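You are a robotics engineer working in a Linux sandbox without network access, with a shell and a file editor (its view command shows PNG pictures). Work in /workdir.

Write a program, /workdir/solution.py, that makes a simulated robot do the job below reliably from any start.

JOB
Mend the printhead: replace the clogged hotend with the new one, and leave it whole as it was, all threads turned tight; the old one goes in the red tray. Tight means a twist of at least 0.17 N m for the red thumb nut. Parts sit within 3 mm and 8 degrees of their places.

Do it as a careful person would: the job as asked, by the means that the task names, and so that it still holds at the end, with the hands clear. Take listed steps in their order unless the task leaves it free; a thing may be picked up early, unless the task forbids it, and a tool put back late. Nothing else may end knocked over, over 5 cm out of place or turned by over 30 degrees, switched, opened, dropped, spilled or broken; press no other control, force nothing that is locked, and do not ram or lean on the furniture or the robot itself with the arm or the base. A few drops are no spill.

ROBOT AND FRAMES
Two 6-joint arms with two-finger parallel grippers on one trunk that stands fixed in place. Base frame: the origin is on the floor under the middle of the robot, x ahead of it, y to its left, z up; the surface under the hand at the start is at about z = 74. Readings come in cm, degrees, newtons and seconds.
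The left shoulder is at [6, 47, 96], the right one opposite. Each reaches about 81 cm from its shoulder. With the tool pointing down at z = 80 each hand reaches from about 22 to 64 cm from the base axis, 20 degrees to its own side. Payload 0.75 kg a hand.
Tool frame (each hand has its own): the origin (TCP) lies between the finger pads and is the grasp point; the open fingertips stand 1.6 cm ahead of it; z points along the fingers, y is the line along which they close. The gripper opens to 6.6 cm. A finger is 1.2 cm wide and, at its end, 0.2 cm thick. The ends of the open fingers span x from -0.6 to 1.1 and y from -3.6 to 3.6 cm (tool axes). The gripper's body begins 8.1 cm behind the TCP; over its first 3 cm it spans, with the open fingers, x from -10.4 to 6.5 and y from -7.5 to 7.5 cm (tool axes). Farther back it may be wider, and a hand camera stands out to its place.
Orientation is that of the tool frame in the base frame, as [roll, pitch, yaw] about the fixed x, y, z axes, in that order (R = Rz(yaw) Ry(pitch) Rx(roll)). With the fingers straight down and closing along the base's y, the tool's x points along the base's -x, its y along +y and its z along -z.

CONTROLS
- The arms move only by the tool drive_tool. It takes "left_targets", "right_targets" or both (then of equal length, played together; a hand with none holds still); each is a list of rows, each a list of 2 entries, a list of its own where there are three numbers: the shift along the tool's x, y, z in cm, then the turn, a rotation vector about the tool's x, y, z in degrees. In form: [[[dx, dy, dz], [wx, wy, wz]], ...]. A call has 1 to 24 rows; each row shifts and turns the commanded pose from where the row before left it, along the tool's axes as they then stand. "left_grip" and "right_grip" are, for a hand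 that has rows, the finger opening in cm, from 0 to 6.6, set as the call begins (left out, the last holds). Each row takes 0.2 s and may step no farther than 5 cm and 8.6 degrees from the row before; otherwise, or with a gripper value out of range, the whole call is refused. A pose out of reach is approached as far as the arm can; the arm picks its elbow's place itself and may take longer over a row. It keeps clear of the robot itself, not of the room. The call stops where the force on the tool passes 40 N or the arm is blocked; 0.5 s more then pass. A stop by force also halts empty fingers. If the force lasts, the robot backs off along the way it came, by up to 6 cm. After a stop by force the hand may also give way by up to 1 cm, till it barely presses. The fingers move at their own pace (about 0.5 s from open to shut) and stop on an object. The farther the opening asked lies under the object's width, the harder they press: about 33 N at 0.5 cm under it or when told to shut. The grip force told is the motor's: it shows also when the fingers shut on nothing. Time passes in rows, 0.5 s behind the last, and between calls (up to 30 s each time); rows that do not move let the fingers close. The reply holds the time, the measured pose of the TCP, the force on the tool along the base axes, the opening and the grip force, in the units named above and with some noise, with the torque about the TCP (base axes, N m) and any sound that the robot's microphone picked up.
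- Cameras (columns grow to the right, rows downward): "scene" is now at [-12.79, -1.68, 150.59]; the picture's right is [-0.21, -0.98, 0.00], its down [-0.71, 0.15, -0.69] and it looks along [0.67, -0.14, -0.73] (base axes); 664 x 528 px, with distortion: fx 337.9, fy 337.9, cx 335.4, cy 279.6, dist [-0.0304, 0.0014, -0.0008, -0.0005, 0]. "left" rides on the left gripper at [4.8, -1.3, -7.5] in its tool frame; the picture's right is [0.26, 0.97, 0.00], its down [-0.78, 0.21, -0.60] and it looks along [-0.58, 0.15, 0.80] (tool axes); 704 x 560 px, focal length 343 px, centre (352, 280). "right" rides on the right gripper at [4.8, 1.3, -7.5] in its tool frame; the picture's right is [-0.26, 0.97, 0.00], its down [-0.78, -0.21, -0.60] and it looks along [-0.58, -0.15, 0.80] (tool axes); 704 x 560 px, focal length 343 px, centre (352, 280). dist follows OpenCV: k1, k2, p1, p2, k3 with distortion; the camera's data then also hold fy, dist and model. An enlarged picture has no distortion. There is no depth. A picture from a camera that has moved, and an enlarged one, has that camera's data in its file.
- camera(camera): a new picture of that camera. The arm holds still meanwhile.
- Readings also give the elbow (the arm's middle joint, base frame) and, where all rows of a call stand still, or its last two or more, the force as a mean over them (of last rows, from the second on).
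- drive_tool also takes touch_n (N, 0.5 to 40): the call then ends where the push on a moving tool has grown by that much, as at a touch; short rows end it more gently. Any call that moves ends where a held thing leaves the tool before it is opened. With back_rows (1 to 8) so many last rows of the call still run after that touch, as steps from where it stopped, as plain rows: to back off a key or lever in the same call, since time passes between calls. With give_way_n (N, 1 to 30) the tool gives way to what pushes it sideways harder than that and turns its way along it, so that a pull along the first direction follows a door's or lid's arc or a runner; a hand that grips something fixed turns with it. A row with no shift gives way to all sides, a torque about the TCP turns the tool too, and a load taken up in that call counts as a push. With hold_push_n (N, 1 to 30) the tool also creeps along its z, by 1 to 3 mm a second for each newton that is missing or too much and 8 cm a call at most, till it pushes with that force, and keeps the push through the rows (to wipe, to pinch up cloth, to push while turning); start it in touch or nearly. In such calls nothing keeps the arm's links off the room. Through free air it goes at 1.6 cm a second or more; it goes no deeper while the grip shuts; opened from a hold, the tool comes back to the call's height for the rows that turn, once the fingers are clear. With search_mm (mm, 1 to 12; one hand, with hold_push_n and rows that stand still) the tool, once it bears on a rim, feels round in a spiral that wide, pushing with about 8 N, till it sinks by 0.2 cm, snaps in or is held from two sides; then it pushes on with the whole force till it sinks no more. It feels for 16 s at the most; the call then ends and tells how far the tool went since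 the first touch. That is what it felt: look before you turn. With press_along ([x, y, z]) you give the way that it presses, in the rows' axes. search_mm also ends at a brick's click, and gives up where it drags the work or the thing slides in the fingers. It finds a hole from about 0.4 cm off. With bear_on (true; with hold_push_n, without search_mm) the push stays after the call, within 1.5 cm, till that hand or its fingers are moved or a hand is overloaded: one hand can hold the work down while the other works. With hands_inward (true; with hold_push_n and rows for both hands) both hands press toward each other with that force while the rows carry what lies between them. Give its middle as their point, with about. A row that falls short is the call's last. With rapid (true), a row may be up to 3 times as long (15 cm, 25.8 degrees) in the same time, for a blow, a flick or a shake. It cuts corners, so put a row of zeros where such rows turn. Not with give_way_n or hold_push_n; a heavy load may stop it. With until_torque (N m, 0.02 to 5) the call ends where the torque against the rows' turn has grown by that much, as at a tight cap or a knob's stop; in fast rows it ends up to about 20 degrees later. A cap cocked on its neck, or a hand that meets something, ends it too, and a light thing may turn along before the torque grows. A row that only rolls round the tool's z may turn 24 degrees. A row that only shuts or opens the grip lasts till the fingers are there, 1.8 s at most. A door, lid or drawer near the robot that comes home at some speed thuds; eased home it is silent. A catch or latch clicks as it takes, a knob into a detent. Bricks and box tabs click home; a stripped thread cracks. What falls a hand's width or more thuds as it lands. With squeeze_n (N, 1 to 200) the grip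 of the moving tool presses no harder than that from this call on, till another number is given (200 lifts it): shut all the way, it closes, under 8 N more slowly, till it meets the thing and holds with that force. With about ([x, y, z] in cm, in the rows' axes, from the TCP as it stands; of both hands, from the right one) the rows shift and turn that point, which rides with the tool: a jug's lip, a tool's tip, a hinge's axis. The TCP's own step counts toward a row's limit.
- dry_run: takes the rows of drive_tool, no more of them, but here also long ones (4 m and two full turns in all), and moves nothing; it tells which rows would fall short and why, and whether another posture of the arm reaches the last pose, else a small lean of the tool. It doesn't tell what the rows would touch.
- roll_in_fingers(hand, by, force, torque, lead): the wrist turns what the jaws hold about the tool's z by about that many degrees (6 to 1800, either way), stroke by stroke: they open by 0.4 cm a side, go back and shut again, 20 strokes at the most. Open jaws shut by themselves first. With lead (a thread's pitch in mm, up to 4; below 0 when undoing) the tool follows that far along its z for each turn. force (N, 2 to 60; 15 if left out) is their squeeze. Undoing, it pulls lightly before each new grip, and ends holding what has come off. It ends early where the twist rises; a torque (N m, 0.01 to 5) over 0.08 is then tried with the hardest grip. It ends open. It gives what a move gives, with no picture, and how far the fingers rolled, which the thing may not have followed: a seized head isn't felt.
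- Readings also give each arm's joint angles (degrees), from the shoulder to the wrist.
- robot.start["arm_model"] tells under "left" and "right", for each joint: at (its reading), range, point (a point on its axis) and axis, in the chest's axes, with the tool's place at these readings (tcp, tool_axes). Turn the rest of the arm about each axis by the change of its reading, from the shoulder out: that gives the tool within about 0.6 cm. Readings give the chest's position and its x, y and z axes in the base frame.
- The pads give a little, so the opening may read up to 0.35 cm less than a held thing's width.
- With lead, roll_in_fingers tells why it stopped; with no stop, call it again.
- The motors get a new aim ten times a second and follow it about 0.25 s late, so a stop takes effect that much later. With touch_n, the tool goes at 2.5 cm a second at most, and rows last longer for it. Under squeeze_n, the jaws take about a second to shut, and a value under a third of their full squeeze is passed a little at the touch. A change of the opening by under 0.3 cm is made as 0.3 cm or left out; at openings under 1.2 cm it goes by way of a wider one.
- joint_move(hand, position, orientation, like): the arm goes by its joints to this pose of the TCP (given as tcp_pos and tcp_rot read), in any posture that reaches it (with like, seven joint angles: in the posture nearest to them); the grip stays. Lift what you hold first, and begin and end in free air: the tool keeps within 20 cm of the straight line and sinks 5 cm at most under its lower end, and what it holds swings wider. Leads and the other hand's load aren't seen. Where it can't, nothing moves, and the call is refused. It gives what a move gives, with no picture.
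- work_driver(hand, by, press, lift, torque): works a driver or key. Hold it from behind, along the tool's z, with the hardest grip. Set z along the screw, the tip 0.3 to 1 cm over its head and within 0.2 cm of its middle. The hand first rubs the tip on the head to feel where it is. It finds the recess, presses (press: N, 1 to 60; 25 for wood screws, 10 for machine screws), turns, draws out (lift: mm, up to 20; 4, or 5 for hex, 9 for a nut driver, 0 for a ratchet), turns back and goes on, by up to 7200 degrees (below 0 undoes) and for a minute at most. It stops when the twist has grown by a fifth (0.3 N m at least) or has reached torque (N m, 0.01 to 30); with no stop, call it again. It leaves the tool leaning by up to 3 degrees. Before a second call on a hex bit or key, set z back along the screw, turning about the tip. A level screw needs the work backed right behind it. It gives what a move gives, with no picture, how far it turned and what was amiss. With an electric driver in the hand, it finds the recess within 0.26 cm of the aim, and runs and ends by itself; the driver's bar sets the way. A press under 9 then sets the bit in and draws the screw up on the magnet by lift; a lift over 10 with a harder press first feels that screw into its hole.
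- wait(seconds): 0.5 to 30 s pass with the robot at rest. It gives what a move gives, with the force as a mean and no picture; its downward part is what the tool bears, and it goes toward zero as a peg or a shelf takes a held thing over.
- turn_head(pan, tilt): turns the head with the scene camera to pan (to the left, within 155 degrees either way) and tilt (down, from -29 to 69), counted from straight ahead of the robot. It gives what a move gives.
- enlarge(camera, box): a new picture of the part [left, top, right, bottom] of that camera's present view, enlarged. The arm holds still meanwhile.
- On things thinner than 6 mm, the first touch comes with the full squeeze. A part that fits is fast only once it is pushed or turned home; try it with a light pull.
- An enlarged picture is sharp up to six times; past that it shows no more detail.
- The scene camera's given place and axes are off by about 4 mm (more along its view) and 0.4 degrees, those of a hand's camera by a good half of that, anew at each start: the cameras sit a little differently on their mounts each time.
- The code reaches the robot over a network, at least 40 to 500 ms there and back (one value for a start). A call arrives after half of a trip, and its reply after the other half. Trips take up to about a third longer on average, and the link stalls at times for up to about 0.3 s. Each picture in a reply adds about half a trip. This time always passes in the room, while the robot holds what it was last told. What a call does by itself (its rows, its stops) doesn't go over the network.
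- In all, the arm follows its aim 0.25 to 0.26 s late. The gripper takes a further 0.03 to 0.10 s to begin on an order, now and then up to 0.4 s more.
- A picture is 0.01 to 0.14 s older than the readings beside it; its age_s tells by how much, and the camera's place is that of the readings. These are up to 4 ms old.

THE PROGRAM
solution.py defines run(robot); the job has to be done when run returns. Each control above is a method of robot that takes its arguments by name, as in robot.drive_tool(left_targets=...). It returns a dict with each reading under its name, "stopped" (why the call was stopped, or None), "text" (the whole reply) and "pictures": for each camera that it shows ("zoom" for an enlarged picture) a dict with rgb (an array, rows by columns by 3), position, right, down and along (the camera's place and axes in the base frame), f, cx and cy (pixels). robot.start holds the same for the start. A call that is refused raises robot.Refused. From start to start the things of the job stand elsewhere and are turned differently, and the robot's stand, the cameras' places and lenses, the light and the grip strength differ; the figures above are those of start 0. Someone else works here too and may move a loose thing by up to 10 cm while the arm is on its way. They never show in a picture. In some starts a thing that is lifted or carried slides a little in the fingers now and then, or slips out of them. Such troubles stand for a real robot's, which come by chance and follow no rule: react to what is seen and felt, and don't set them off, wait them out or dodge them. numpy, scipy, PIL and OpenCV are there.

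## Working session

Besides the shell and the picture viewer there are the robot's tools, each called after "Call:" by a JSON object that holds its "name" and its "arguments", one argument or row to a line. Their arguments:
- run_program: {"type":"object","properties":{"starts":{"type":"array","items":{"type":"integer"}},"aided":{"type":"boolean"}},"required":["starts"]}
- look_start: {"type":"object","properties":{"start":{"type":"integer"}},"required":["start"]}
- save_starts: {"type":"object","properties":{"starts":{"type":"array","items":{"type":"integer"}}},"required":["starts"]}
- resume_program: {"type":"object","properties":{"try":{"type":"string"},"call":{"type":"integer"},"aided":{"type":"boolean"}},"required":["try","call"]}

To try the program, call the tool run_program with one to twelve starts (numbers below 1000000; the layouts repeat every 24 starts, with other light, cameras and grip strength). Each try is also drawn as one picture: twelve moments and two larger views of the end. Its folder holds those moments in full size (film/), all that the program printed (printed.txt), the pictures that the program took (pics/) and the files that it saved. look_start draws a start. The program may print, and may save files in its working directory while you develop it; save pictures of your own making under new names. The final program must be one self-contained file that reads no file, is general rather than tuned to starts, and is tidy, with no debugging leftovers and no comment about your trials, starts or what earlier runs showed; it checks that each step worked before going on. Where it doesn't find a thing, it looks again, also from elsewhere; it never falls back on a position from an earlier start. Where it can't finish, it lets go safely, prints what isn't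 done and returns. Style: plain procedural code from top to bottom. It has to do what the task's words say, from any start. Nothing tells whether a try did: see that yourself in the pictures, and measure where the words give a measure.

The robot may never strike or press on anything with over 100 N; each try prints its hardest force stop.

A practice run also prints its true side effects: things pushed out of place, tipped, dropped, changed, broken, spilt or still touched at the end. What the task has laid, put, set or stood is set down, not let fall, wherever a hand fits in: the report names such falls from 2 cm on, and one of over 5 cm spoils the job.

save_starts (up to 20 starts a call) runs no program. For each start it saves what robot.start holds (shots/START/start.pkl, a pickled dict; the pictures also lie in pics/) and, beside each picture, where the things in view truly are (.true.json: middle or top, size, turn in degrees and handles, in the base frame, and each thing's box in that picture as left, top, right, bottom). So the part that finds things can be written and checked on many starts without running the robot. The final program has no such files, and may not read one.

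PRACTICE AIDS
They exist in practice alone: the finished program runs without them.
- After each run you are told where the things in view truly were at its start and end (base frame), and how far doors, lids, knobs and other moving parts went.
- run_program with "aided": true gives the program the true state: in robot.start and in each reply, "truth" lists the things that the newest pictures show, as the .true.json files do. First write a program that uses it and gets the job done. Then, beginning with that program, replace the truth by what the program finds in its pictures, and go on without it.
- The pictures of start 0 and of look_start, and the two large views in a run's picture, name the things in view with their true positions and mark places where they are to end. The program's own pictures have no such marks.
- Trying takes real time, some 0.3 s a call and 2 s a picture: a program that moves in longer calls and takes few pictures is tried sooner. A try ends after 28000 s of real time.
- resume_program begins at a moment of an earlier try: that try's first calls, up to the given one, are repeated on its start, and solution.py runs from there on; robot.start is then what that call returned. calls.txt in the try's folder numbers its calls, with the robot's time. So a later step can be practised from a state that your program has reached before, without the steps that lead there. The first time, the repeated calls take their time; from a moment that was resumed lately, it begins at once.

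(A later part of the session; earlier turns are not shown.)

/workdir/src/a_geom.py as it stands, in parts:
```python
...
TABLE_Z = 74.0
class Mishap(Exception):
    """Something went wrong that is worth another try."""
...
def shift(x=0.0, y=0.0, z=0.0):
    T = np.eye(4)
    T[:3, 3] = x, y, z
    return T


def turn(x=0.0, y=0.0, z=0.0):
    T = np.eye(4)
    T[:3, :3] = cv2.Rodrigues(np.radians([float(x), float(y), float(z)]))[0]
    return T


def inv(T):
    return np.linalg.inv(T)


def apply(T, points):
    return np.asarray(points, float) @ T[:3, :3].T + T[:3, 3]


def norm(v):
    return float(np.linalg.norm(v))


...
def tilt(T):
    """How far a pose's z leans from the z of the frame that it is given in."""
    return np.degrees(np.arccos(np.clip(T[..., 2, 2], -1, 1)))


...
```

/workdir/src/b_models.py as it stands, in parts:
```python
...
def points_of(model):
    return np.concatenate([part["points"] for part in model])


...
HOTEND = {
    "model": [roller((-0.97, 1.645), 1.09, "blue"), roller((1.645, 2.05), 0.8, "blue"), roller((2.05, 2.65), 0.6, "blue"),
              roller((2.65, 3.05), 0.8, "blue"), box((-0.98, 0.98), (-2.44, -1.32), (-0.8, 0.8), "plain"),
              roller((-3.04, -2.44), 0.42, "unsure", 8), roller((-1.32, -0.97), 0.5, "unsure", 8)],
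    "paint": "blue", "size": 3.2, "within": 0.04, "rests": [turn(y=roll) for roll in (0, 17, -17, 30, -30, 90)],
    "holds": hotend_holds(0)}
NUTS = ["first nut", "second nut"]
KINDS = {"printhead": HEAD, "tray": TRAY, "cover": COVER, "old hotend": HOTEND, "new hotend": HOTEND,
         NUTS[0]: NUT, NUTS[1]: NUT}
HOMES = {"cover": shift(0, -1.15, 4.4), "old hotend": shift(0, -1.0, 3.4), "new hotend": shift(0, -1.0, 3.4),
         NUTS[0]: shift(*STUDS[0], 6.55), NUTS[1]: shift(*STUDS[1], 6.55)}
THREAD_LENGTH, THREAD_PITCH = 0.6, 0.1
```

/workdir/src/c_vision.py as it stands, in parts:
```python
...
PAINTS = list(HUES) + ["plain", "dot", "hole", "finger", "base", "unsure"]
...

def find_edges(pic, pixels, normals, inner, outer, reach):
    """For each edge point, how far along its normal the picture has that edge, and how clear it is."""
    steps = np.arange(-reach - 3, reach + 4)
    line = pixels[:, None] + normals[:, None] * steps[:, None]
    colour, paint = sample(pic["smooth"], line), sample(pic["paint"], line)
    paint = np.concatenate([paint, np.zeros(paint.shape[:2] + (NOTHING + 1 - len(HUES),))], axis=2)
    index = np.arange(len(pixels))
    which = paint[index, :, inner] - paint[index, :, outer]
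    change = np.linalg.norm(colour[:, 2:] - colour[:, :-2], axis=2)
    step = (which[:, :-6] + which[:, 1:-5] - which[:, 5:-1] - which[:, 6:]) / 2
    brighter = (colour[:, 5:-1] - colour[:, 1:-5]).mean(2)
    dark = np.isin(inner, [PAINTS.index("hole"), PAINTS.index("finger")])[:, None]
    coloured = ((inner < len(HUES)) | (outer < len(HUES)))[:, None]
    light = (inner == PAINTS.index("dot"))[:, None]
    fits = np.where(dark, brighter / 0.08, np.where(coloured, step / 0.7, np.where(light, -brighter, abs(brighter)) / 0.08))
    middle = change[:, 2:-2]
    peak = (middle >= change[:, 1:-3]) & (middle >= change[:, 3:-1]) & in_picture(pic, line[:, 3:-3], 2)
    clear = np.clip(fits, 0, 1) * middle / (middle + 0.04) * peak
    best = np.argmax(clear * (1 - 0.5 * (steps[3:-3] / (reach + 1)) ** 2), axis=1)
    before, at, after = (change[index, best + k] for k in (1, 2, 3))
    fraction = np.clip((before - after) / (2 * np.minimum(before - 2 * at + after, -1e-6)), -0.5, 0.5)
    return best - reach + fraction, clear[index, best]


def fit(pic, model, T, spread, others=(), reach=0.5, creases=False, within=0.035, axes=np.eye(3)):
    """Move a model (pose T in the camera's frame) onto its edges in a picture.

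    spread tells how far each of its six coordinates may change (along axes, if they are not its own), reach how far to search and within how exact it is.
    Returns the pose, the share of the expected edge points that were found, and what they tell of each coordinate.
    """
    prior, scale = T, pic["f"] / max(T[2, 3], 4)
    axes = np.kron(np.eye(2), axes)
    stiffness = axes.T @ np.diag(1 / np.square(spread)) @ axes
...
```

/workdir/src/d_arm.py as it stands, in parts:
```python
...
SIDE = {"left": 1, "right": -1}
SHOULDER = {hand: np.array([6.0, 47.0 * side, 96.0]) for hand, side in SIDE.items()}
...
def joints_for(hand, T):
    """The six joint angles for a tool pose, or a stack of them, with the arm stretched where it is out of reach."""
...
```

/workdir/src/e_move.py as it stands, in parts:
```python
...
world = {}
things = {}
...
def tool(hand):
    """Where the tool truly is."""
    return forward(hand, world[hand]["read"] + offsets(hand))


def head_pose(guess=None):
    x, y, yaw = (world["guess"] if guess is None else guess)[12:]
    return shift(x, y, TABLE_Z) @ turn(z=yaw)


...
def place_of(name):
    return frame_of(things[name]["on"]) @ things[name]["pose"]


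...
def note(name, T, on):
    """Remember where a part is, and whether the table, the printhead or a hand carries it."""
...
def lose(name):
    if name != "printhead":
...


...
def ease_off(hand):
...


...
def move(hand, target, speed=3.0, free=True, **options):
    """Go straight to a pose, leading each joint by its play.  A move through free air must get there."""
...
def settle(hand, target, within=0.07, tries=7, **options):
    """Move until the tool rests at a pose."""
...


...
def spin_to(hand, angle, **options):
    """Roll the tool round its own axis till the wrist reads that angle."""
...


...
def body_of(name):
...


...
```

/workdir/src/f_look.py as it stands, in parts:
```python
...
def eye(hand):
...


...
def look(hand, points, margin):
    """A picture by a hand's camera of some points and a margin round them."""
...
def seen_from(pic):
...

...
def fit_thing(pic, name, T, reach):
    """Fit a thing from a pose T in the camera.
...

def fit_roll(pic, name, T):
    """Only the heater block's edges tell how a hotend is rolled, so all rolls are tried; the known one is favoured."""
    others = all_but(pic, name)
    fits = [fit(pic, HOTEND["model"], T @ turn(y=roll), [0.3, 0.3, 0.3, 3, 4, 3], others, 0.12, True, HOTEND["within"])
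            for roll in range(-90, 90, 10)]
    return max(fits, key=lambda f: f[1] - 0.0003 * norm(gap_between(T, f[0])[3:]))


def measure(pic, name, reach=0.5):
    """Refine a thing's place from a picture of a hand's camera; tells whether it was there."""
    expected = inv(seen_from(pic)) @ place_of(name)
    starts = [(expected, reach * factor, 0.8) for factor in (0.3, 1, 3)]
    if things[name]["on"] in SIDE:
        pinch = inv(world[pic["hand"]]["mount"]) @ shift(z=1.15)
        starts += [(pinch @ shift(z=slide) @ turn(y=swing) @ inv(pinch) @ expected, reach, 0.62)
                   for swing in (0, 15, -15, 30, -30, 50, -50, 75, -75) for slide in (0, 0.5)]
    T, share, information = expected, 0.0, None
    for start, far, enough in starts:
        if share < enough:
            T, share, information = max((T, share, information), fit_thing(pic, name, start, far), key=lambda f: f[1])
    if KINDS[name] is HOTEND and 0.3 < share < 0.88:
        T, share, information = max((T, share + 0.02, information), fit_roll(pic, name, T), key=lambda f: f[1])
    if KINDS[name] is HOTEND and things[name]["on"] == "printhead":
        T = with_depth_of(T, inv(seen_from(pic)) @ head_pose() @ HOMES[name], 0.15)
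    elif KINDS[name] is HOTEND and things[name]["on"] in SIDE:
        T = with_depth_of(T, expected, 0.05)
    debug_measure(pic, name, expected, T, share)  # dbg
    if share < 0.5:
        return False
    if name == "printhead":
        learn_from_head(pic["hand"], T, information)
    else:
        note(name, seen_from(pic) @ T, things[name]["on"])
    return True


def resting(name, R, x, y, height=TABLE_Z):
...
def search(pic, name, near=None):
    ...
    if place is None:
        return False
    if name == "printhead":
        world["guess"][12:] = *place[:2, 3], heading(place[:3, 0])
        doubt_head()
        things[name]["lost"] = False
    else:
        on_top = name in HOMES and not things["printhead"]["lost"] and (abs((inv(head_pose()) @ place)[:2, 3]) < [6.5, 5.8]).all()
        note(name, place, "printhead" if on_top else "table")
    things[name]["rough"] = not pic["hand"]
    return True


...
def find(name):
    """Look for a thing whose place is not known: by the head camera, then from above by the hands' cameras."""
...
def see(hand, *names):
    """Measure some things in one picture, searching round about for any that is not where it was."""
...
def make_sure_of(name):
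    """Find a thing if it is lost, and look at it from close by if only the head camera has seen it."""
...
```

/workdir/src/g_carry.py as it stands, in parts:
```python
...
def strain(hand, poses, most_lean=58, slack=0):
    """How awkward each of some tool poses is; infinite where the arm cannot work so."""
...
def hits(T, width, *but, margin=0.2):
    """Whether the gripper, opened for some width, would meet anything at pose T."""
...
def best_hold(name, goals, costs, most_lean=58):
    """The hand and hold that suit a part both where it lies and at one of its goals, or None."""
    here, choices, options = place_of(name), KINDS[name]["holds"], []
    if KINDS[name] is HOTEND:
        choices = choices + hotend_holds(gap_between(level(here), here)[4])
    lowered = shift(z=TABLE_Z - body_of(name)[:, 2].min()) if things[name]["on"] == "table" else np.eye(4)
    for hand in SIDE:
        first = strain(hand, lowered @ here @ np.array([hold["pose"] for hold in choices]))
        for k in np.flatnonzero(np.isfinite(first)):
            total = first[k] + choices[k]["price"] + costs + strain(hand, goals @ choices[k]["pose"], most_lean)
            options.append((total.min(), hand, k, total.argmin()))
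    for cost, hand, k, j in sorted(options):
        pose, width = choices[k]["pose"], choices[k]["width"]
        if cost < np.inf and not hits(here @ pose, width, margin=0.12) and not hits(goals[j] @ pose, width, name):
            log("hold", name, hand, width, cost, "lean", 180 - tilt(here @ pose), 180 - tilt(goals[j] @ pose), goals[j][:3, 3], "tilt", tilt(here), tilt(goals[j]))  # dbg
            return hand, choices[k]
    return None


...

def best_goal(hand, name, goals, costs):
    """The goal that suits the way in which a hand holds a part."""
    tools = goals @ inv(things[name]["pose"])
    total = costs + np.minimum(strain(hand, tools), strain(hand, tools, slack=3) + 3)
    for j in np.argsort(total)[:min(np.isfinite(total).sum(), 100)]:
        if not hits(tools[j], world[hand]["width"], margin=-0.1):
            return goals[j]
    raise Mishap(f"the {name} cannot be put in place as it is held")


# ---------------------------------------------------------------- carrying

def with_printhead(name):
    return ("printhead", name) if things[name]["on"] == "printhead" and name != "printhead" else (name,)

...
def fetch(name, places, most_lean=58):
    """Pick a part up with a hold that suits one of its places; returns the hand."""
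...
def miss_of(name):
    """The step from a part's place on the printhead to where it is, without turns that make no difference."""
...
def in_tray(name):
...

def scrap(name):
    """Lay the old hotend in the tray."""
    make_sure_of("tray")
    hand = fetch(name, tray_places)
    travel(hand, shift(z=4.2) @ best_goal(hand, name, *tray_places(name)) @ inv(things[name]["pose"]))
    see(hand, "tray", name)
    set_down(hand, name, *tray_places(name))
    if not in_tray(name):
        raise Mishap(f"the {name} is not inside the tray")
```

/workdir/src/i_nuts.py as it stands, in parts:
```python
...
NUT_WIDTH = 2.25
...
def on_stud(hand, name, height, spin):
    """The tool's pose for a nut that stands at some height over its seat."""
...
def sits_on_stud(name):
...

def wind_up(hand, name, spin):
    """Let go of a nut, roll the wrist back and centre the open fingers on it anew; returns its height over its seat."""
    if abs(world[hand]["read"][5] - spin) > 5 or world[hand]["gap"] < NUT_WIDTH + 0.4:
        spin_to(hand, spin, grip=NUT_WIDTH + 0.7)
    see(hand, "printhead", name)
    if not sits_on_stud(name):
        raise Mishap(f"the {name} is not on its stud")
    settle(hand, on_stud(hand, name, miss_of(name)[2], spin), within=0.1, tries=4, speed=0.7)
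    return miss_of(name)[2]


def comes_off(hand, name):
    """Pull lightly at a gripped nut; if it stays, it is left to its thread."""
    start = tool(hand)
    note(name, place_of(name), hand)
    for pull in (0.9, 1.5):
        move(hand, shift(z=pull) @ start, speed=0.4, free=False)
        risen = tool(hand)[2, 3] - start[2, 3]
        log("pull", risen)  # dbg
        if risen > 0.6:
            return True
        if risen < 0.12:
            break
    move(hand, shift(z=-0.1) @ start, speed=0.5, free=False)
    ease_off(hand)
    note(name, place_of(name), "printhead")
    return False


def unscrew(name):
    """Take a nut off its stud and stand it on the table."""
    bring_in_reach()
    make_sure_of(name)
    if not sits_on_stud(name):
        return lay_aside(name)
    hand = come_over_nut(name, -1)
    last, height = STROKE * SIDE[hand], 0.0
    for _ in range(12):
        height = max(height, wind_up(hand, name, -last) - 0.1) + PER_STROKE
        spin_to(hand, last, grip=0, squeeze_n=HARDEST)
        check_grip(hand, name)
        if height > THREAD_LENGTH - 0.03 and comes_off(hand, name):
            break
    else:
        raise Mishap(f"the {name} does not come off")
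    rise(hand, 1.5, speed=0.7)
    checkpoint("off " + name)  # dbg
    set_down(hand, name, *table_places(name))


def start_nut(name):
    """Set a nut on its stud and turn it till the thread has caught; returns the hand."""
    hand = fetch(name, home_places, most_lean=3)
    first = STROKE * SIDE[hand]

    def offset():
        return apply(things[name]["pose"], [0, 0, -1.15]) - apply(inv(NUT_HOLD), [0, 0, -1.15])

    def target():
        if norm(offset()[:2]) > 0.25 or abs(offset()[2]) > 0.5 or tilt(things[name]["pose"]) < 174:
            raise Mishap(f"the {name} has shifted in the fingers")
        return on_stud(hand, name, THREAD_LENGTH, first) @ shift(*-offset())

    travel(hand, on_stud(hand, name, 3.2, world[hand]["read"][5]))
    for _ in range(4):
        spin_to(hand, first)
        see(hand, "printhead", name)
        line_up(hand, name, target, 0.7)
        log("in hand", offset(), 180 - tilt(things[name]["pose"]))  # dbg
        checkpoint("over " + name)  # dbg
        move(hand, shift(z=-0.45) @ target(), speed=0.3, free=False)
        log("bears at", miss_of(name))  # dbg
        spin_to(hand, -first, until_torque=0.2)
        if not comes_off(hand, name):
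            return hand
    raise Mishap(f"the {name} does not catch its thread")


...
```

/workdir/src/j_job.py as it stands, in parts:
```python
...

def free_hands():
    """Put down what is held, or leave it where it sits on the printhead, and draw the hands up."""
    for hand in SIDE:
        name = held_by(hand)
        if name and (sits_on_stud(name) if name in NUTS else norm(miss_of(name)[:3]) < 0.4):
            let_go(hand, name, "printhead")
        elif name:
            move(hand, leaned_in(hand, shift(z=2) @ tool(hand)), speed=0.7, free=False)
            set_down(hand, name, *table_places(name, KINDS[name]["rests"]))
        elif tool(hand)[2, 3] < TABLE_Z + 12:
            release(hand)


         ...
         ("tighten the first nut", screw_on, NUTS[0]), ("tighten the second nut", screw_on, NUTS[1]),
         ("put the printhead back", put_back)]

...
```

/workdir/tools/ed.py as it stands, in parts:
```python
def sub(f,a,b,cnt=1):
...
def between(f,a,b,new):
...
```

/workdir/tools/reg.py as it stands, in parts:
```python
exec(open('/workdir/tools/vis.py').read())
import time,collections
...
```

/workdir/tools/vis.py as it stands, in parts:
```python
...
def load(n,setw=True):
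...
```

```bash
cd /workdir && cp -r src old/src_020 && cat > /tmp/t4.py <<'EOF'
exec(open('/workdir/tools/vis.py').read())
import inspect
L=log
log=lambda *a:None
last=[None]
def debug_measure(pic,name,expected,T,share): last[0]=(share,seen_from(pic)@T)
src=open('/workdir/src/c_vision.py').read()
src=src[src.index('def find_edges'):src.index('def fit(')]
variants={'old':src,
 'plain':src.replace("    middle = change","    mirror = ((inner == PAINTS.index('blue')) & (outer == PAINTS.index('red')))[:, None]\n    fits = np.where(mirror, -brighter*-1/0.08, fits)\n    middle = change"),
 'max':src.replace("    middle = change","    mirror = ((inner == PAINTS.index('blue')) & (outer == PAINTS.index('red')))[:, None]\n    fits = np.where(mirror, np.maximum(fits,abs(brighter)/0.08), fits)\n    middle = change"),
 'maxb':src.replace("    middle = change","    mirror = (inner == PAINTS.index('blue'))[:, None]\n    fits = np.where(mirror, np.maximum(fits,brighter/0.12), fits)\n    middle = change"),
 'redder':src.replace("    middle = change","    mirror = ((inner == PAINTS.index('blue')) & (outer == PAINTS.index('red')))[:, None]\n    fits = np.where(mirror, (colour[:, 5:-1,0] - colour[:, 1:-5,0])/0.08, fits)\n    middle = change"),
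 }
name='old hotend'
P=['020_start0/p%03d'%n for n in (44,45,46,47,49,51,52,53,54,55,56,57)]+['020_start8/p%03d'%n for n in (39,40,41)]+['019_start8/p041','019_start3/p041']
for n in P:
    out=n[4:]
    for v,s in variants.items():
        exec(s)
        d,pic=load(n)
        if not pic['hand']: continue
        for t in things.values(): t.setdefault('rough',False)
        measure(pic,name); sh,T=last[0]
        t=[t for t in d['truth'] if 'clogged' in t['name']]
        out+=' | %s %.2f %s t%.0f'%(v,sh,(T[:3,3]-t[0]['centre']).round(1) if t else '',tilt(T))
    print(out,t[0]['tilt'] if t else '')
EOF
python3 /tmp/t4.py
```

```text
start0/p044 | old 0.66 [ 0.  -0.3  0. ] t2 | plain 0.69 [ 0.  -0.3  0. ] t77 | max 0.73 [ 0.  -0.3  0. ] t77 | maxb 0.69 [ 0.  -0.3  0. ] t77 | redder 0.68 [ 0.  -0.3  0. ] t77 1
start0/p045 | old 0.80 [-0.1 -0.3  0. ] t2 | plain 0.82 [-0.1 -0.3  0. ] t2 | max 0.86 [-0.1 -0.3  0. ] t2 | maxb 0.85 [-0.1 -0.3  0. ] t2 | redder 0.83 [-0.1 -0.3  0. ] t2 2
start0/p046 | old 0.29 [-0.1 -0.5 -0.2] t2 | plain 0.66 [-0.1 -0.5 -0.1] t1 | max 0.74 [-0.  -0.4 -0.1] t82 | maxb 0.71 [-0.1 -0.5 -0.1] t1 | redder 0.68 [-0.1 -0.5 -0.1] t1 19
start0/p047 | old 0.33 [ 0.3 -0.3 -0.1] t2 | plain 0.55 [ 0.  -0.1  0.5] t28 | max 0.57 [ 0.1 -0.2  0.3] t10 | maxb 0.66 [-0.  -0.5 -0.2] t91 | redder 0.63 [-0.  -0.5 -0.3] t92 19
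start0/p049 | old 0.27 [ 0.3 -0.8 -0.4] t3 | plain 0.35 [ 0.2 -1.  -0.5] t89 | max 0.40 [ 0.4 -1.  -0.5] t3 | maxb 0.36 [ 0.4 -1.  -0.5] t3 | redder 0.42 [ 0.2 -0.8 -0.6] t3 19
start0/p051 | old 0.26 [ 0.4 -1.  -0.4] t4 | plain 0.28 [ 0.2 -1.  -0.5] t3 | max 0.29 [ 0.3 -1.  -0.4] t3 | maxb 0.29 [ 0.4 -1.  -0.4] t1 | redder 0.28 [ 0.4 -1.  -0.4] t3 19
start0/p052 | old 0.83 [-0.  -0.3 -0.1] t19 | plain 0.84 [-0.  -0.3 -0.1] t19 | max 0.91 [-0.  -0.3 -0.1] t19 | maxb 0.90 [-0.  -0.3 -0.1] t19 | redder 0.88 [-0.  -0.3 -0.1] t19 19
start0/p053 | old 0.85 [-0.  -0.3 -0.1] t18 | plain 0.82 [-0.  -0.3 -0.1] t18 | max 0.89 [-0.  -0.3 -0.1] t19 | maxb 0.88 [-0.  -0.3 -0.1] t19 | redder 0.86 [-0.  -0.3 -0.1] t19 19
start0/p054 | old 0.81 [-0.  -0.3 -0.1] t19 | plain 0.80 [-0.  -0.3 -0.1] t19 | max 0.89 [-0.  -0.3 -0.1] t19 | maxb 0.88 [-0.  -0.3 -0.1] t19 | redder 0.86 [-0.  -0.3 -0.1] t19 19
start0/p055 | old 0.77 [ 0.  -0.3 -0.1] t20 | plain 0.77 [ 0.  -0.3 -0.1] t17 | max 0.91 [ 0.  -0.3 -0.1] t20 | maxb 0.83 [ 0.  -0.3 -0.1] t12 | redder 0.79 [ 0.  -0.3 -0.1] t20 18
start0/p056 | old 0.90 [-0.  -0.2 -0. ] t3 | plain 0.55 [-0.  -0.2 -0. ] t4 | max 0.90 [-0.  -0.2 -0. ] t3 | maxb 0.89 [-0.  -0.2 -0. ] t3 | redder 0.83 [-0.  -0.2 -0. ] t3 2
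start0/p057 | old 0.81 [ 0.  -0.2 -0.1] t1 | plain 0.76 [ 0.  -0.2 -0. ] t1 | max 0.93 [ 0.  -0.2 -0.1] t1 | maxb 0.92 [ 0.  -0.2 -0.1] t1 | redder 0.87 [ 0.  -0.2 -0.1] t1 2
start8/p039 | old 0.74 [-0.2 -0.3  0.2] t4 | plain 0.55 [-0.2 -0.4 -0.1] t6 | max 0.72 [-0.2 -0.3  0.1] t3 | maxb 0.74 [-0.2 -0.3  0.1] t4 | redder 0.57 [-0.2 -0.4 -0.1] t7 4
start8/p040 | old 0.75 [-0.2 -0.4  0.1] t0 | plain 0.61 [-0.2 -0.4 -0.2] t5 | max 0.77 [-0.2 -0.4  0.1] t0 | maxb 0.77 [-0.2 -0.4  0.1] t0 | redder 0.63 [-0.2 -0.4 -0.2] t5 0
start8/p041 | old 0.78 [-0.1 -0.3 -0. ] t15 | plain 0.65 [-0.1 -0.3 -0. ] t15 | max 0.79 [-0.1 -0.3 -0. ] t15 | maxb 0.78 [-0.1 -0.3 -0. ] t15 | redder 0.77 [-0.1 -0.3 -0. ] t15 16
start8/p041 | old 0.74 [ 0.2 -0.   0. ] t20 | plain 0.45 [-0.3 -0.   0.8] t13 | max 0.75 [ 0.2 -0.   0. ] t20 | maxb 0.46 [ 0.1  0.2 -0.3] t71 | redder 0.45 [ 0.1  0.1 -0.1] t71 21
start3/p041 | old 0.77 [-0.1 -0.2 -0.5] t5 | plain 0.74 [-0.3 -0.3 -0.2] t5 | max 0.94 [-0.3 -0.3 -0.2] t4 | maxb 0.76 [-0.1 -0.2 -0.5] t2 | redder 0.76 [-0.2 -0.3 -0.4] t87 5
```

```bash
cd /workdir && cat > /tmp/e.py <<'EOF'
exec(open('/workdir/tools/ed.py').read())
sub('c_vision.py','''    middle = change[:, 2:-2]
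''','''    mirrored = ((inner == PAINTS.index("blue")) & (outer == PAINTS.index("red")))[:, None]
    fits = np.where(mirrored, np.maximum(fits, abs(brighter) / 0.08), fits)
    middle = change[:, 2:-2]
''')
sub('f_look.py','''    if things[name]["on"] in SIDE:
        pinch''','''    if KINDS[name] is HOTEND:
        starts += [(expected @ shift(y=along), 0.25, 0.68) for along in (0.4, -0.4, 0.8, -0.8)]
    if things[name]["on"] in SIDE:
        pinch''')
sub('f_look.py','''    if KINDS[name] is HOTEND and 0.3 < share < 0.88:
        T, share, information = max((T, share + 0.02, information), fit_roll(pic, name, T), key=lambda f: f[1])
''','''    if name == "new hotend" and 0.3 < share < 0.88:
        T, share, information = max((T, share + 0.02, information), fit_roll(pic, name, T), key=lambda f: f[1])
''')
sub('f_look.py','''    else:
        note(name, seen_from(pic) @ T, things[name]["on"])
    return True
''','''    else:
        note(name, above_table(pic, name, seen_from(pic) @ T), things[name]["on"])
    return True
''')
sub('f_look.py','''def fit_roll(pic''','''def above_table(pic, name, T):
    """A pose that lies too deep in the table is slid back along the line of sight."""
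    sight = T[:3, 3] - seen_from(pic)[:3, 3]
    sunk = TABLE_Z - 0.4 - apply(T, points_of(KINDS[name]["model"]))[:, 2].min()
    return shift(*sight / sight[2] * max(sunk, 0)) @ T


def fit_roll(pic''')
sub('f_look.py','''        note(name, place, "printhead" if on_top else "table")''','''        note(name, above_table(pic, name, place), "printhead" if on_top else "table")''')
between('g_carry.py','def best_goal(','\n\n# ---------------------------------------------------------------- carrying','''def best_goal(hand, name, goals, costs):
    """The goal that suits the way in which a hand holds a part; at the end of the arm's reach it leans a little."""
    way = goals[np.argmin(costs), :2, 3] - SHOULDER[hand][:2]
    for lean in (0, 3, 6):
        leaned = goals.copy()
        leaned[:, :3, :3] = turn(*np.array([way[1], -way[0]]) * lean / norm(way))[:3, :3] @ goals[:, :3, :3]
        tools = leaned @ inv(things[name]["pose"])
        total = costs + np.minimum(strain(hand, tools), strain(hand, tools, slack=3) + 3)
        total += np.abs(joints_for(hand, tools) - world[hand]["read"])[:, 5] / 150
        for j in np.argsort(total)[:min(np.isfinite(total).sum(), 100)]:
            if not hits(tools[j], world[hand]["width"], margin=-0.1):
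                return leaned[j]
    raise Mishap(f"the {name} cannot be put in place as it is held")
''')
between('g_carry.py','def scrap(name):','    hand = fetch(name, tray_places)','''def scrap(name):
    """Lay the old hotend in the tray."""
    for thing in ("tray", name):
        if things[thing]["lost"]:
            find(thing)
    if in_tray(name):
        return
    make_sure_of("tray")
''')
between('i_nuts.py','def wind_up(','def unscrew(','''def wind_up(hand, name, spin):
    """Let go of a nut, roll the wrist back above it and bring the fingers round it anew; returns its height over its seat."""
    if abs(world[hand]["read"][5] - spin) > 5 or world[hand]["gap"] < NUT_WIDTH + 0.4:
        move(hand, shift(z=1.7) @ tool(hand), speed=1.0, wait=True, grip=NUT_WIDTH + 1)
        spin_to(hand, spin)
    see(hand, "printhead", name)
    if not sits_on_stud(name):
        raise Mishap(f"the {name} is not on its stud")
    settle(hand, on_stud(hand, name, miss_of(name)[2] + 1.6, spin), within=0.25, tries=4)
    settle(hand, on_stud(hand, name, miss_of(name)[2], spin), within=0.1, tries=4, speed=0.7)
    return miss_of(name)[2]


def clear_of_stud(hand, name):
    """Whether a picture shows a held nut above its thread; if it were still on, the printhead would hang from it."""
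    pic = look(hand, body_of("printhead"), 0.9)
    T, share, _ = fit_thing(pic, "printhead", inv(eye(hand)) @ head_pose(), 1.0)
    height = (inv(world[hand]["mount"] @ T @ HOMES[name]) @ things[name]["pose"])[2, 3]
    log("clear of stud", height, share)  # dbg
    return share > 0.5 and height > THREAD_LENGTH + 0.25


def comes_off(hand, name):
    """Pull lightly at a gripped nut; if it stays, it is left to its thread."""
    start = tool(hand)
    note(name, place_of(name), hand)
    for pull in (0.9, 1.5):
        move(hand, shift(z=pull) @ start, speed=0.4, free=False)
        risen = tool(hand)[2, 3] - start[2, 3]
        log("pull", risen)  # dbg
        if risen > 0.6 and clear_of_stud(hand, name):
            return True
        if risen < 0.12:
            break
    move(hand, shift(z=-0.1) @ start, speed=0.5, free=False)
    ease_off(hand)
    note(name, place_of(name), "printhead")
    return False


''')
sub('i_nuts.py','until_torque=0.2','until_torque=0.12',2)
sub('j_job.py','''def free_hands():''','''def check_tray():
    """Look once more whether the old hotend lies in the tray."""
    lose("tray")
    lose("old hotend")
    scrap("old hotend")


def free_hands():''')
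sub('j_job.py','''("put the printhead back", put_back)]''','''("put the printhead back", put_back), ("check the tray", check_tray)]''')
EOF
python3 /tmp/e.py; tools/build.sh -; cat tools/mock.py | head -90
```

```text
# kinematic dry run of the planner on the layouts (no vision, no physics)
exec(open('/workdir/tools/vis.py').read())
import time,os
V=os.environ.get('V')
_log=log
def log(*a):
    if a[0] in ('drag','short','refused') or (V and a[0]=='hold') or V=='2': _log('   ',*a)
    if a[0]=='hold': HOLDS.append('%s:%s%.0f/%.0f'%(a[1][:3],a[2][0],a[6],a[7]))
def debug_reply(*a): pass
def debug_move(*a): pass
def checkpoint(*a): pass
def debug_begin(r): return r,0
HOLDS=[]
class R:
    class Refused(Exception): pass
    def __init__(s):
        s.T={h:shift(30,15*SIDE[h],104)@STRAIGHT_DOWN for h in SIDE}; s.gap={h:6.6 for h in SIDE}; s.t=0; s.n=0
        s.start=dict(s.reply(),pictures={h:{} for h in SIDE})
    def reply(s):
        r={'stopped':None}
        for h in SIDE:
            r[h+'_tcp_pos']=s.T[h][:3,3]; r[h+'_tcp_rot']=Rotation.from_matrix(s.T[h][:3,:3]).as_euler('xyz',degrees=True)
            r[h+'_joint angles']=np.insert(joints_for(h,s.T[h]),2,0); r[h+'_finger_gap']=s.gap[h]; r[h+'_torque']=[0,0,0]
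        return r
    def drive_tool(s,**k):
        s.n+=1
        for h in SIDE:
            if h+'_targets' in k:
                rows=k[h+'_targets']; s.t+=0.7+0.2*len(rows)
                for a,w in rows:
                    if norm(a)>5 or (norm(w)>8.6 and (norm(w)>24 or norm(w[:2])>1e-3 or norm(a)>1e-3)): log('refused',a,w); raise s.Refused('row')
                    s.T[h]=nudge(s.T[h],np.r_[a,w]); q=joints_for(h,s.T[h])
                    if norm(gap_between(forward(h,q),s.T[h])[:3])>0.05 or q[1]>70 or abs(q[3])>175 or not -105<q[4]<126 or abs(q[5])>175: log('short',h,q,s.T[h][:3,3])
                if h+'_grip' in k: s.gap[h]=k[h+'_grip'] or world[h]['width']
        return s.reply()
def check_grip(*a): pass
def see(hand,*names):
    for n in names:
        things[n]['rough']=False
        if n in HOMES and norm(miss_of(n)[:2])<0.3 and -1<miss_of(n)[2]<0: note(n,shift(z=-miss_of(n)[2])@place_of(n),things[n]['on'])
        if n in HOMES and things[n]['on']=='table' and body_of(n)[:,2].min()<74.1: note(n,shift(z=0.45)@place_of(n),'table')
def look(*a): return None
def measure(*a): return True
def calibrate_mount(h): return True
def comes_off(hand,name):
    note(name,place_of(name),hand if DIR[0] else 'printhead'); return DIR[0]
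def turn_till_tight(*a): return True
DIR=[True]
_start=start_nut
def start_nut(name):
    DIR[0]=False; h=_start(name); note(name,head_pose()@HOMES[name],'printhead'); return h
def survey():
    for h in SIDE: park(h)
    tr={t['name']:t for t in truth_of(S) if 'centre' in t}
    world['guess'][12:]=*tr['printhead']['centre'][:2],tr['printhead']['yaw']; things['printhead']['lost']=False
    note('tray',shift(*tr['red tray']['centre'][:2],74)@turn(z=tr['red tray']['yaw']),'table')
    note('new hotend',shift(*tr['new hotend']['centre'])@turn(z=tr['new hotend']['yaw']),'table')
    f=glob.glob('/workdir/runs/013_start%d/p002.pkl'%S)
    if f: map_table(load(f[0],False)[1])
    else:
        c=np.zeros(GRID.shape[:2],np.uint8); b=tr['spares board']
        cv2.fillConvexPoly(c,cv2.convexHull(cells_of(apply(shift(*b['centre'])@turn(z=b['yaw']),corners_of((-b['size'][0]/2,b['size'][0]/2),(-b['size'][1]/2,b['size'][1]/2),[0])))[:,::-1].copy()),1)
        c[GRID[...,0]<head_pose()[0,3]-18]=1; c[GRID[...,0]<24]=1
        world['clutter']=c>0; world['edge']=max(24,head_pose()[0,3]-18)
STEPS[0]=(STEPS[0][0],survey)
PLAY=PLAY*0
def learn_from_miss(*a): pass
for S in [int(a) for a in sys.argv[1:]] or range(24):
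    t0=time.time(); DIR[0]=True; r=R(); print('layout',S,end=' '); run(r); print('   sim %.0f s, %d calls, cpu %.1f'%(r.t,r.n,time.time()-t0), 'left over',world['dragged'][:2,3],*HOLDS); HOLDS.clear()
```

```bash
cd /workdir && sed -i 's/^STEPS\[0\]=(STEPS\[0\]\[0\],survey)/STEPS[0]=(STEPS[0][0],survey); STEPS.pop()/' tools/mock.py && python3 tools/mock.py 2>&1 | cut -c1-200 | grep -v "^    drag" | tail -60
```

```text
   sim 438 s, 225 calls, cpu 2.1 left over [ 0. -0.] cov:l0/0 old:r32/32 new:l0/0 cov:l0/0 fir:l0/0 sec:l0/0
layout 1 The printhead is mended.
   sim 407 s, 207 calls, cpu 1.7 left over [0. 0.] cov:r8/8 old:r8/8 new:l0/0 cov:r8/8 fir:l0/0 sec:l0/0
layout 2     drag left 3.00 lean 0.00 by [-4.  3.  0.] clear 5.19 3.50 2.66
The printhead is mended.
   sim 441 s, 237 calls, cpu 4.0 left over [-0.  0.] cov:l0/0 old:l0/0 old:r0/0 new:l0/0 cov:l0/0 fir:l0/0 sec:l0/0
layout 3 The printhead is mended.
   sim 424 s, 221 calls, cpu 4.0 left over [0. 0.] cov:l0/0 old:l0/0 old:r0/0 new:l0/0 cov:l0/0 fir:l0/0 sec:l0/0
layout 4     drag right 3.00 lean 0.00 by [-3. -1.  0.] clear 3.25 3.25 1.71
The printhead is mended.
   sim 462 s, 230 calls, cpu 2.1 left over [-0. -0.] cov:r0/0 old:r0/0 new:l9/9 cov:r0/0 fir:l0/0 sec:r0/0
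layout 5     drag left 3.00 lean 0.00 by [-5.  1.  0.] clear 2.75 2.00 2.65
The printhead is mended.
   sim 448 s, 238 calls, cpu 3.7 left over [-0. -0.] cov:l0/0 old:l12/12 old:r9/9 new:l0/0 cov:l0/0 fir:l0/0 sec:l0/0
layout 6     drag left 3.00 lean 0.00 by [-1.  4.  0.] clear 6.44 2.70 2.13
The printhead is mended.
   sim 442 s, 239 calls, cpu 3.7 left over [-0. -0.] cov:l0/0 old:l12/12 old:r0/0 new:l0/0 cov:l0/0 fir:l0/0 sec:l0/0
layout 7 The printhead is mended.
   sim 401 s, 207 calls, cpu 1.7 left over [0. 0.] cov:l8/8 old:l12/12 new:l0/0 cov:l8/8 fir:l0/0 sec:l0/0
layout 8 The printhead is mended.
   sim 416 s, 208 calls, cpu 1.9 left over [0. 0.] cov:l0/0 old:r0/0 new:l0/0 cov:l0/0 fir:l0/0 sec:r0/0
layout 9     drag left 3.00 lean 0.00 by [-2.  1.  0.] clear 2.00 2.00 1.22
The printhead is mended.
   sim 448 s, 239 calls, cpu 4.0 left over [-0. -0.] cov:l0/0 old:l8/8 old:r0/0 new:l0/0 cov:l0/0 fir:l0/0 sec:l0/0
layout 10     drag left 3.00 lean 0.00 by [-3.  3.  0.] clear 6.84 4.30 2.16
The printhead is mended.
   sim 447 s, 238 calls, cpu 4.0 left over [ 0. -0.] cov:l8/8 old:r24/16 old:r8/9 new:l0/0 cov:l8/8 fir:l0/0 sec:l0/0
layout 11 The printhead is mended.
   sim 404 s, 207 calls, cpu 1.8 left over [0. 0.] cov:l0/0 old:r26/26 new:l0/0 cov:l0/0 fir:l0/0 sec:l0/0
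layout 12 The printhead is mended.
   sim 426 s, 222 calls, cpu 3.4 left over [0. 0.] cov:l0/0 old:l0/0 old:r8/8 new:l0/0 cov:l0/0 fir:l0/0 sec:l0/0
layout 13 The printhead is mended.
   sim 415 s, 208 calls, cpu 1.9 left over [0. 0.] cov:l0/0 old:r0/0 new:l0/0 cov:l0/0 fir:l0/0 sec:r0/0
layout 14     drag right 3.00 lean 0.00 by [-2. -3.  0.] clear 5.45 4.95 1.85
The printhead is mended.
   sim 435 s, 222 calls, cpu 2.1 left over [ 0. -0.] cov:r0/0 old:r0/0 new:l8/8 cov:r0/0 fir:r0/0 sec:r0/0
layout 15 The printhead is mended.
   sim 412 s, 208 calls, cpu 2.0 left over [0. 0.] cov:r0/0 old:r0/0 new:l0/0 cov:r0/0 fir:l0/0 sec:l0/0
layout 16     drag left 3.00 lean 0.00 by [-2.  1.  0.] clear 3.25 2.25 1.12
The printhead is mended.
   sim 433 s, 225 calls, cpu 2.1 left over [ 0. -0.] cov:l0/0 old:r18/18 new:l0/0 cov:l0/0 fir:l0/0 sec:l0/0
layout 17     drag right 3.00 lean 0.00 by [-2.  0.  0.] clear 4.64 4.64 1.11
The printhead is mended.
   sim 458 s, 229 calls, cpu 2.1 left over [ 0. -0.] cov:r0/0 old:r0/0 new:l0/0 cov:r0/0 fir:l0/0 sec:r0/0
layout 18     drag left 3.00 lean 0.00 by [-3.  3.  0.] clear 1.85 1.85 2.14
The printhead is mended.
   sim 428 s, 224 calls, cpu 1.9 left over [0. 0.] cov:l0/0 old:l24/24 new:l0/0 cov:l0/0 fir:l0/0 sec:l0/0
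layout 19     drag left 3.00 lean 0.00 by [-2.  2.  0.] clear 4.55 2.10 1.46
The printhead is mended.
   sim 447 s, 239 calls, cpu 4.0 left over [0. 0.] cov:l0/0 old:l12/12 old:r8/8 new:l0/0 cov:l0/0 fir:l0/0 sec:l0/0
layout 20 The printhead is mended.
   sim 428 s, 223 calls, cpu 4.4 left over [0. 0.] cov:l0/0 old:l8/8 old:r0/0 new:l0/0 cov:l0/0 fir:l0/0 sec:l0/0
layout 21     drag left 3.47 lean 8.00 by [-6.  3.  0.] clear 4.30 1.50 3.57
The printhead is mended.
   sim 465 s, 241 calls, cpu 4.1 left over [-0. -0.] cov:l8/8 old:l8/8 old:r0/0 new:l0/0 cov:l8/8 fir:l0/0 sec:l0/0
layout 22     drag right 3.00 lean 0.00 by [-4. -3.  0.] clear 1.80 1.80 2.66
The printhead is mended.
   sim 439 s, 225 calls, cpu 2.0 left over [0. 0.] cov:r0/0 old:r0/0 new:l18/18 cov:r0/0 fir:r0/0 sec:r0/0
layout 23 The printhead is mended.
   sim 414 s, 207 calls, cpu 1.9 left over [0. 0.] cov:l0/0 old:r0/0 new:l0/0 cov:l0/0 fir:l0/0 sec:r0/0
```

Call:
{"name": "run_program", "arguments": {
  "starts": [3,21,22,10],
  "aided": true
}}

```text
start 3: the program ran to its end; ended at 366 s after 214 calls; force stops 0; side effects: none; picture: runs/021_start3/film.png
truly, at the start (base frame, cm): printhead middle [37.6, 6.3, 77.1], turned -123.0 degrees; new hotend middle [43.4, 37.4, 75.7], turned -107.0 degrees; fan cover middle [37.5, 6.4, 78.1], turned -123.0 degrees; red thumb nut middle [40.5, 8.1, 80.6], turned -123.0 degrees; red thumb nut middle [37.1, 2.9, 80.6], turned -123.0 degrees; clogged hotend middle [36.8, 6.8, 77.4], turned -123.0 degrees; red tray top [47.8, -14.5, 74.4], turned -101.0 degrees; spares board middle [43.4, 36.4, 75.1], turned -96.0 degrees; red tray middle [47.8, -14.5, 75.2], turned -101.0 degrees; printhead leaflet middle [73.0, 14.7,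 87.3], turned -104.0 degrees
truly, at the end (base frame, cm): printhead middle [37.7, 6.4, 77.1], turned -123.0 degrees; new hotend middle [43.4, 37.4, 75.7], turned -107.0 degrees; fan cover middle [57.1, 12.0, 75.8], turned -120.0 degrees; red thumb nut middle [46.7, 15.9, 75.1], turned -97.0 degrees; red thumb nut middle [32.0, -4.0, 75.1], turned -96.0 degrees; clogged hotend middle [36.9, 6.9, 77.4], turned -123.0 degrees; red tray top [47.8, -14.5, 74.4], turned -101.0 degrees; spares board middle [43.4, 36.4, 75.1], turned -96.0 degrees; orange t-shirt middle [61.1, -52.2, 77.6], its own corners (two of the hem, then the upper outer ends) [[61.5, -60.1, 74.5], [60.7, -52.9, 74.5], [70.9, -47.3, 74.5], [53.4, -57.7, 74.5]], the middle of its top edge [63.3, -43.8, 74.9], 21% lying open; red tray middle [47.8, -14.5, 75.2], turned -101.0 degrees; laundry bin middle [62.0, -52.5, 78.2], turned 0.0 degrees
Trying again: the cover is not where it was.
Trying again: the cover is not where it was.
Trying again: the cover is not where it was.
Trying again: the cover is not where it was.
Trying again: the cover is not where it was.
Trying again: the cover is not where it was.
Stopped: it went wrong too often. Not done: take off the cover, put the old hotend in the tray, fit the new hotend, fit the cover, tighten the first nut, tighten the second nut, put the printhead back, check the tray.

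start 21: the program ran to its end; ended at 410 s after 269 calls; force stops 0; side effects: head hot end is still touched; picture: runs/021_start21/film.png
truly, at the start (base frame, cm): printhead middle [51.3, 8.2, 77.1], turned -92.0 degrees; new hotend middle [45.6, 38.1, 75.7], turned 121.0 degrees; fan cover middle [51.1, 8.2, 78.1], turned -92.0 degrees; red thumb nut middle [52.8, 11.2, 80.6], turned -92.0 degrees; red thumb nut middle [52.5, 5.1, 80.6], turned -92.0 degrees; clogged hotend middle [50.3, 8.2, 77.4], turned -92.0 degrees; red tray top [43.7, -15.0, 74.4], turned -99.0 degrees; red tray middle [43.7, -15.0, 75.2], turned -99.0 degrees; spares board middle [45.3, 36.4, 75.1], turned -109.0 degrees; printhead leaflet middle [72.6, 9.5, 87.3], turned -87.0 degrees
truly, at the end (base frame, cm): printhead middle [45.7, 11.5, 77.1], turned -92.0 degrees; new hotend middle [44.6, 11.8, 100.7], turned -90.0 degrees; fan cover middle [32.8, 10.1, 76.3], turned -119.0 degrees; red thumb nut middle [57.1, 20.6, 75.1], turned -64.0 degrees; red thumb nut middle [37.1, 0.5, 75.1], turned -64.0 degrees; clogged hotend middle [43.9, -14.5, 75.5], turned -114.0 degrees; red tray top [43.7, -15.0, 74.4], turned -99.0 degrees; printhead leaflet middle [72.6, 9.5, 87.3], turned -87.0 degrees; spares board middle [45.3, 36.4, 75.1], turned -109.0 degrees; red tray middle [43.7, -15.0, 75.2], turned -99.0 degrees; orange t-shirt middle [61.1, -47.2, 77.6], its own corners (two of the hem, then the upper outer ends) [[61.5, -55.1, 74.5], [60.7, -47.9, 74.5], [70.9, -42.3, 74.5], [53.4, -52.7, 74.5]], the middle of its top edge [63.3, -38.8, 74.9], 21% lying open; laundry bin middle [62.0, -47.5, 78.2], turned 0.0 degrees
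Trying again: the new hotend cannot be put in place as it is held.
Trying again: the new hotend cannot be put in place as it is held.
Trying again: the new hotend cannot be put in place as it is held.
Trying again: the new hotend cannot be put in place as it is held.
Trying again: the new hotend cannot be put in place as it is held.
Trying again: the new hotend cannot be put in place as it is held.
Stopped: it went wrong too often. Not done: fit the new hotend, fit the cover, tighten the first nut, tighten the second nut, put the printhead back, check the tray.
Trying again: the new hotend cannot be put in place as it is held.
Trying again: the new hotend cannot be put in place as it is held.
Trying again: the new hotend cannot be put in place as it is held.
Trying again: the new hotend cannot be put in place as it is held.
Trying again: the new hotend cannot be put in place as it is held.
Trying again: the new hotend cannot be put in place as it is held.
The hands could not be drawn clear: it went wrong too often.

start 22: the program ran to its end; ended at 678 s after 414 calls; force stops 0; side effects: none; picture: runs/021_start22/film.png
truly, at the start (base frame, cm): printhead middle [44.6, -3.2, 77.1], turned -69.0 degrees; new hotend middle [44.3, 19.4, 75.7], turned -80.0 degrees; fan cover middle [44.5, -3.3, 78.1], turned -69.0 degrees; red thumb nut middle [44.8, 0.2, 80.6], turned -69.0 degrees; red thumb nut middle [47.0, -5.6, 80.6], turned -69.0 degrees; clogged hotend middle [43.7, -3.6, 77.4], turned -69.0 degrees; red tray top [46.1, -26.1, 74.4], turned -58.0 degrees; red tray middle [46.1, -26.1, 75.2], turned -58.0 degrees; spares board middle [40.4, 22.9, 75.1], turned -93.0 degrees
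truly, at the end (base frame, cm): printhead middle [43.6, -3.5, 77.1], turned -69.0 degrees; new hotend middle [42.8, -3.9, 77.4], turned -68.0 degrees; fan cover middle [43.5, -3.5, 78.1], turned -70.0 degrees; red thumb nut middle [43.8, -0.1, 80.6], turned 107.0 degrees; red thumb nut middle [46.0, -5.9, 80.6], turned 92.0 degrees; clogged hotend middle [46.2, -25.6, 75.5], turned -89.0 degrees; red tray top [46.1, -26.1, 74.4], turned -58.0 degrees; spares board middle [40.4, 22.9, 75.1], turned -93.0 degrees; red tray middle [46.1, -26.1, 75.2], turned -58.0 degrees
The printhead is mended.

start 10: the program ran to its end; ended at 643 s after 433 calls; force stops 0; side effects: none; picture: runs/021_start10/film.png
truly, at the start (base frame, cm): printhead middle [46.1, 6.1, 77.1], turned -91.0 degrees; new hotend middle [48.6, 31.3, 75.7], turned 71.0 degrees; fan cover middle [45.9, 6.1, 78.1], turned -91.0 degrees; red thumb nut middle [47.6, 9.2, 80.6], turned -91.0 degrees; red thumb nut middle [47.4, 3.0, 80.6], turned -91.0 degrees; clogged hotend middle [45.1, 6.2, 77.4], turned -91.0 degrees; red tray top [52.4, -14.6, 74.4], turned -77.0 degrees; spares board middle [51.1, 36.9, 75.1], turned -73.0 degrees; red tray middle [52.4, -14.6, 75.2], turned -77.0 degrees
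truly, at the end (base frame, cm): printhead middle [45.2, 6.4, 77.1], turned -91.0 degrees; new hotend middle [44.3, 6.4, 77.4], turned -91.0 degrees; fan cover middle [45.1, 6.4, 78.1], turned -91.0 degrees; red thumb nut middle [46.6, 9.5, 80.6], turned 75.0 degrees; red thumb nut middle [46.5, 3.3, 80.6], turned 92.0 degrees; clogged hotend middle [52.6, -14.2, 75.5], turned -122.0 degrees; red tray top [52.4, -14.6, 74.4], turned -77.0 degrees; spares board middle [51.1, 36.9, 75.1], turned -73.0 degrees
The printhead is mended.
```

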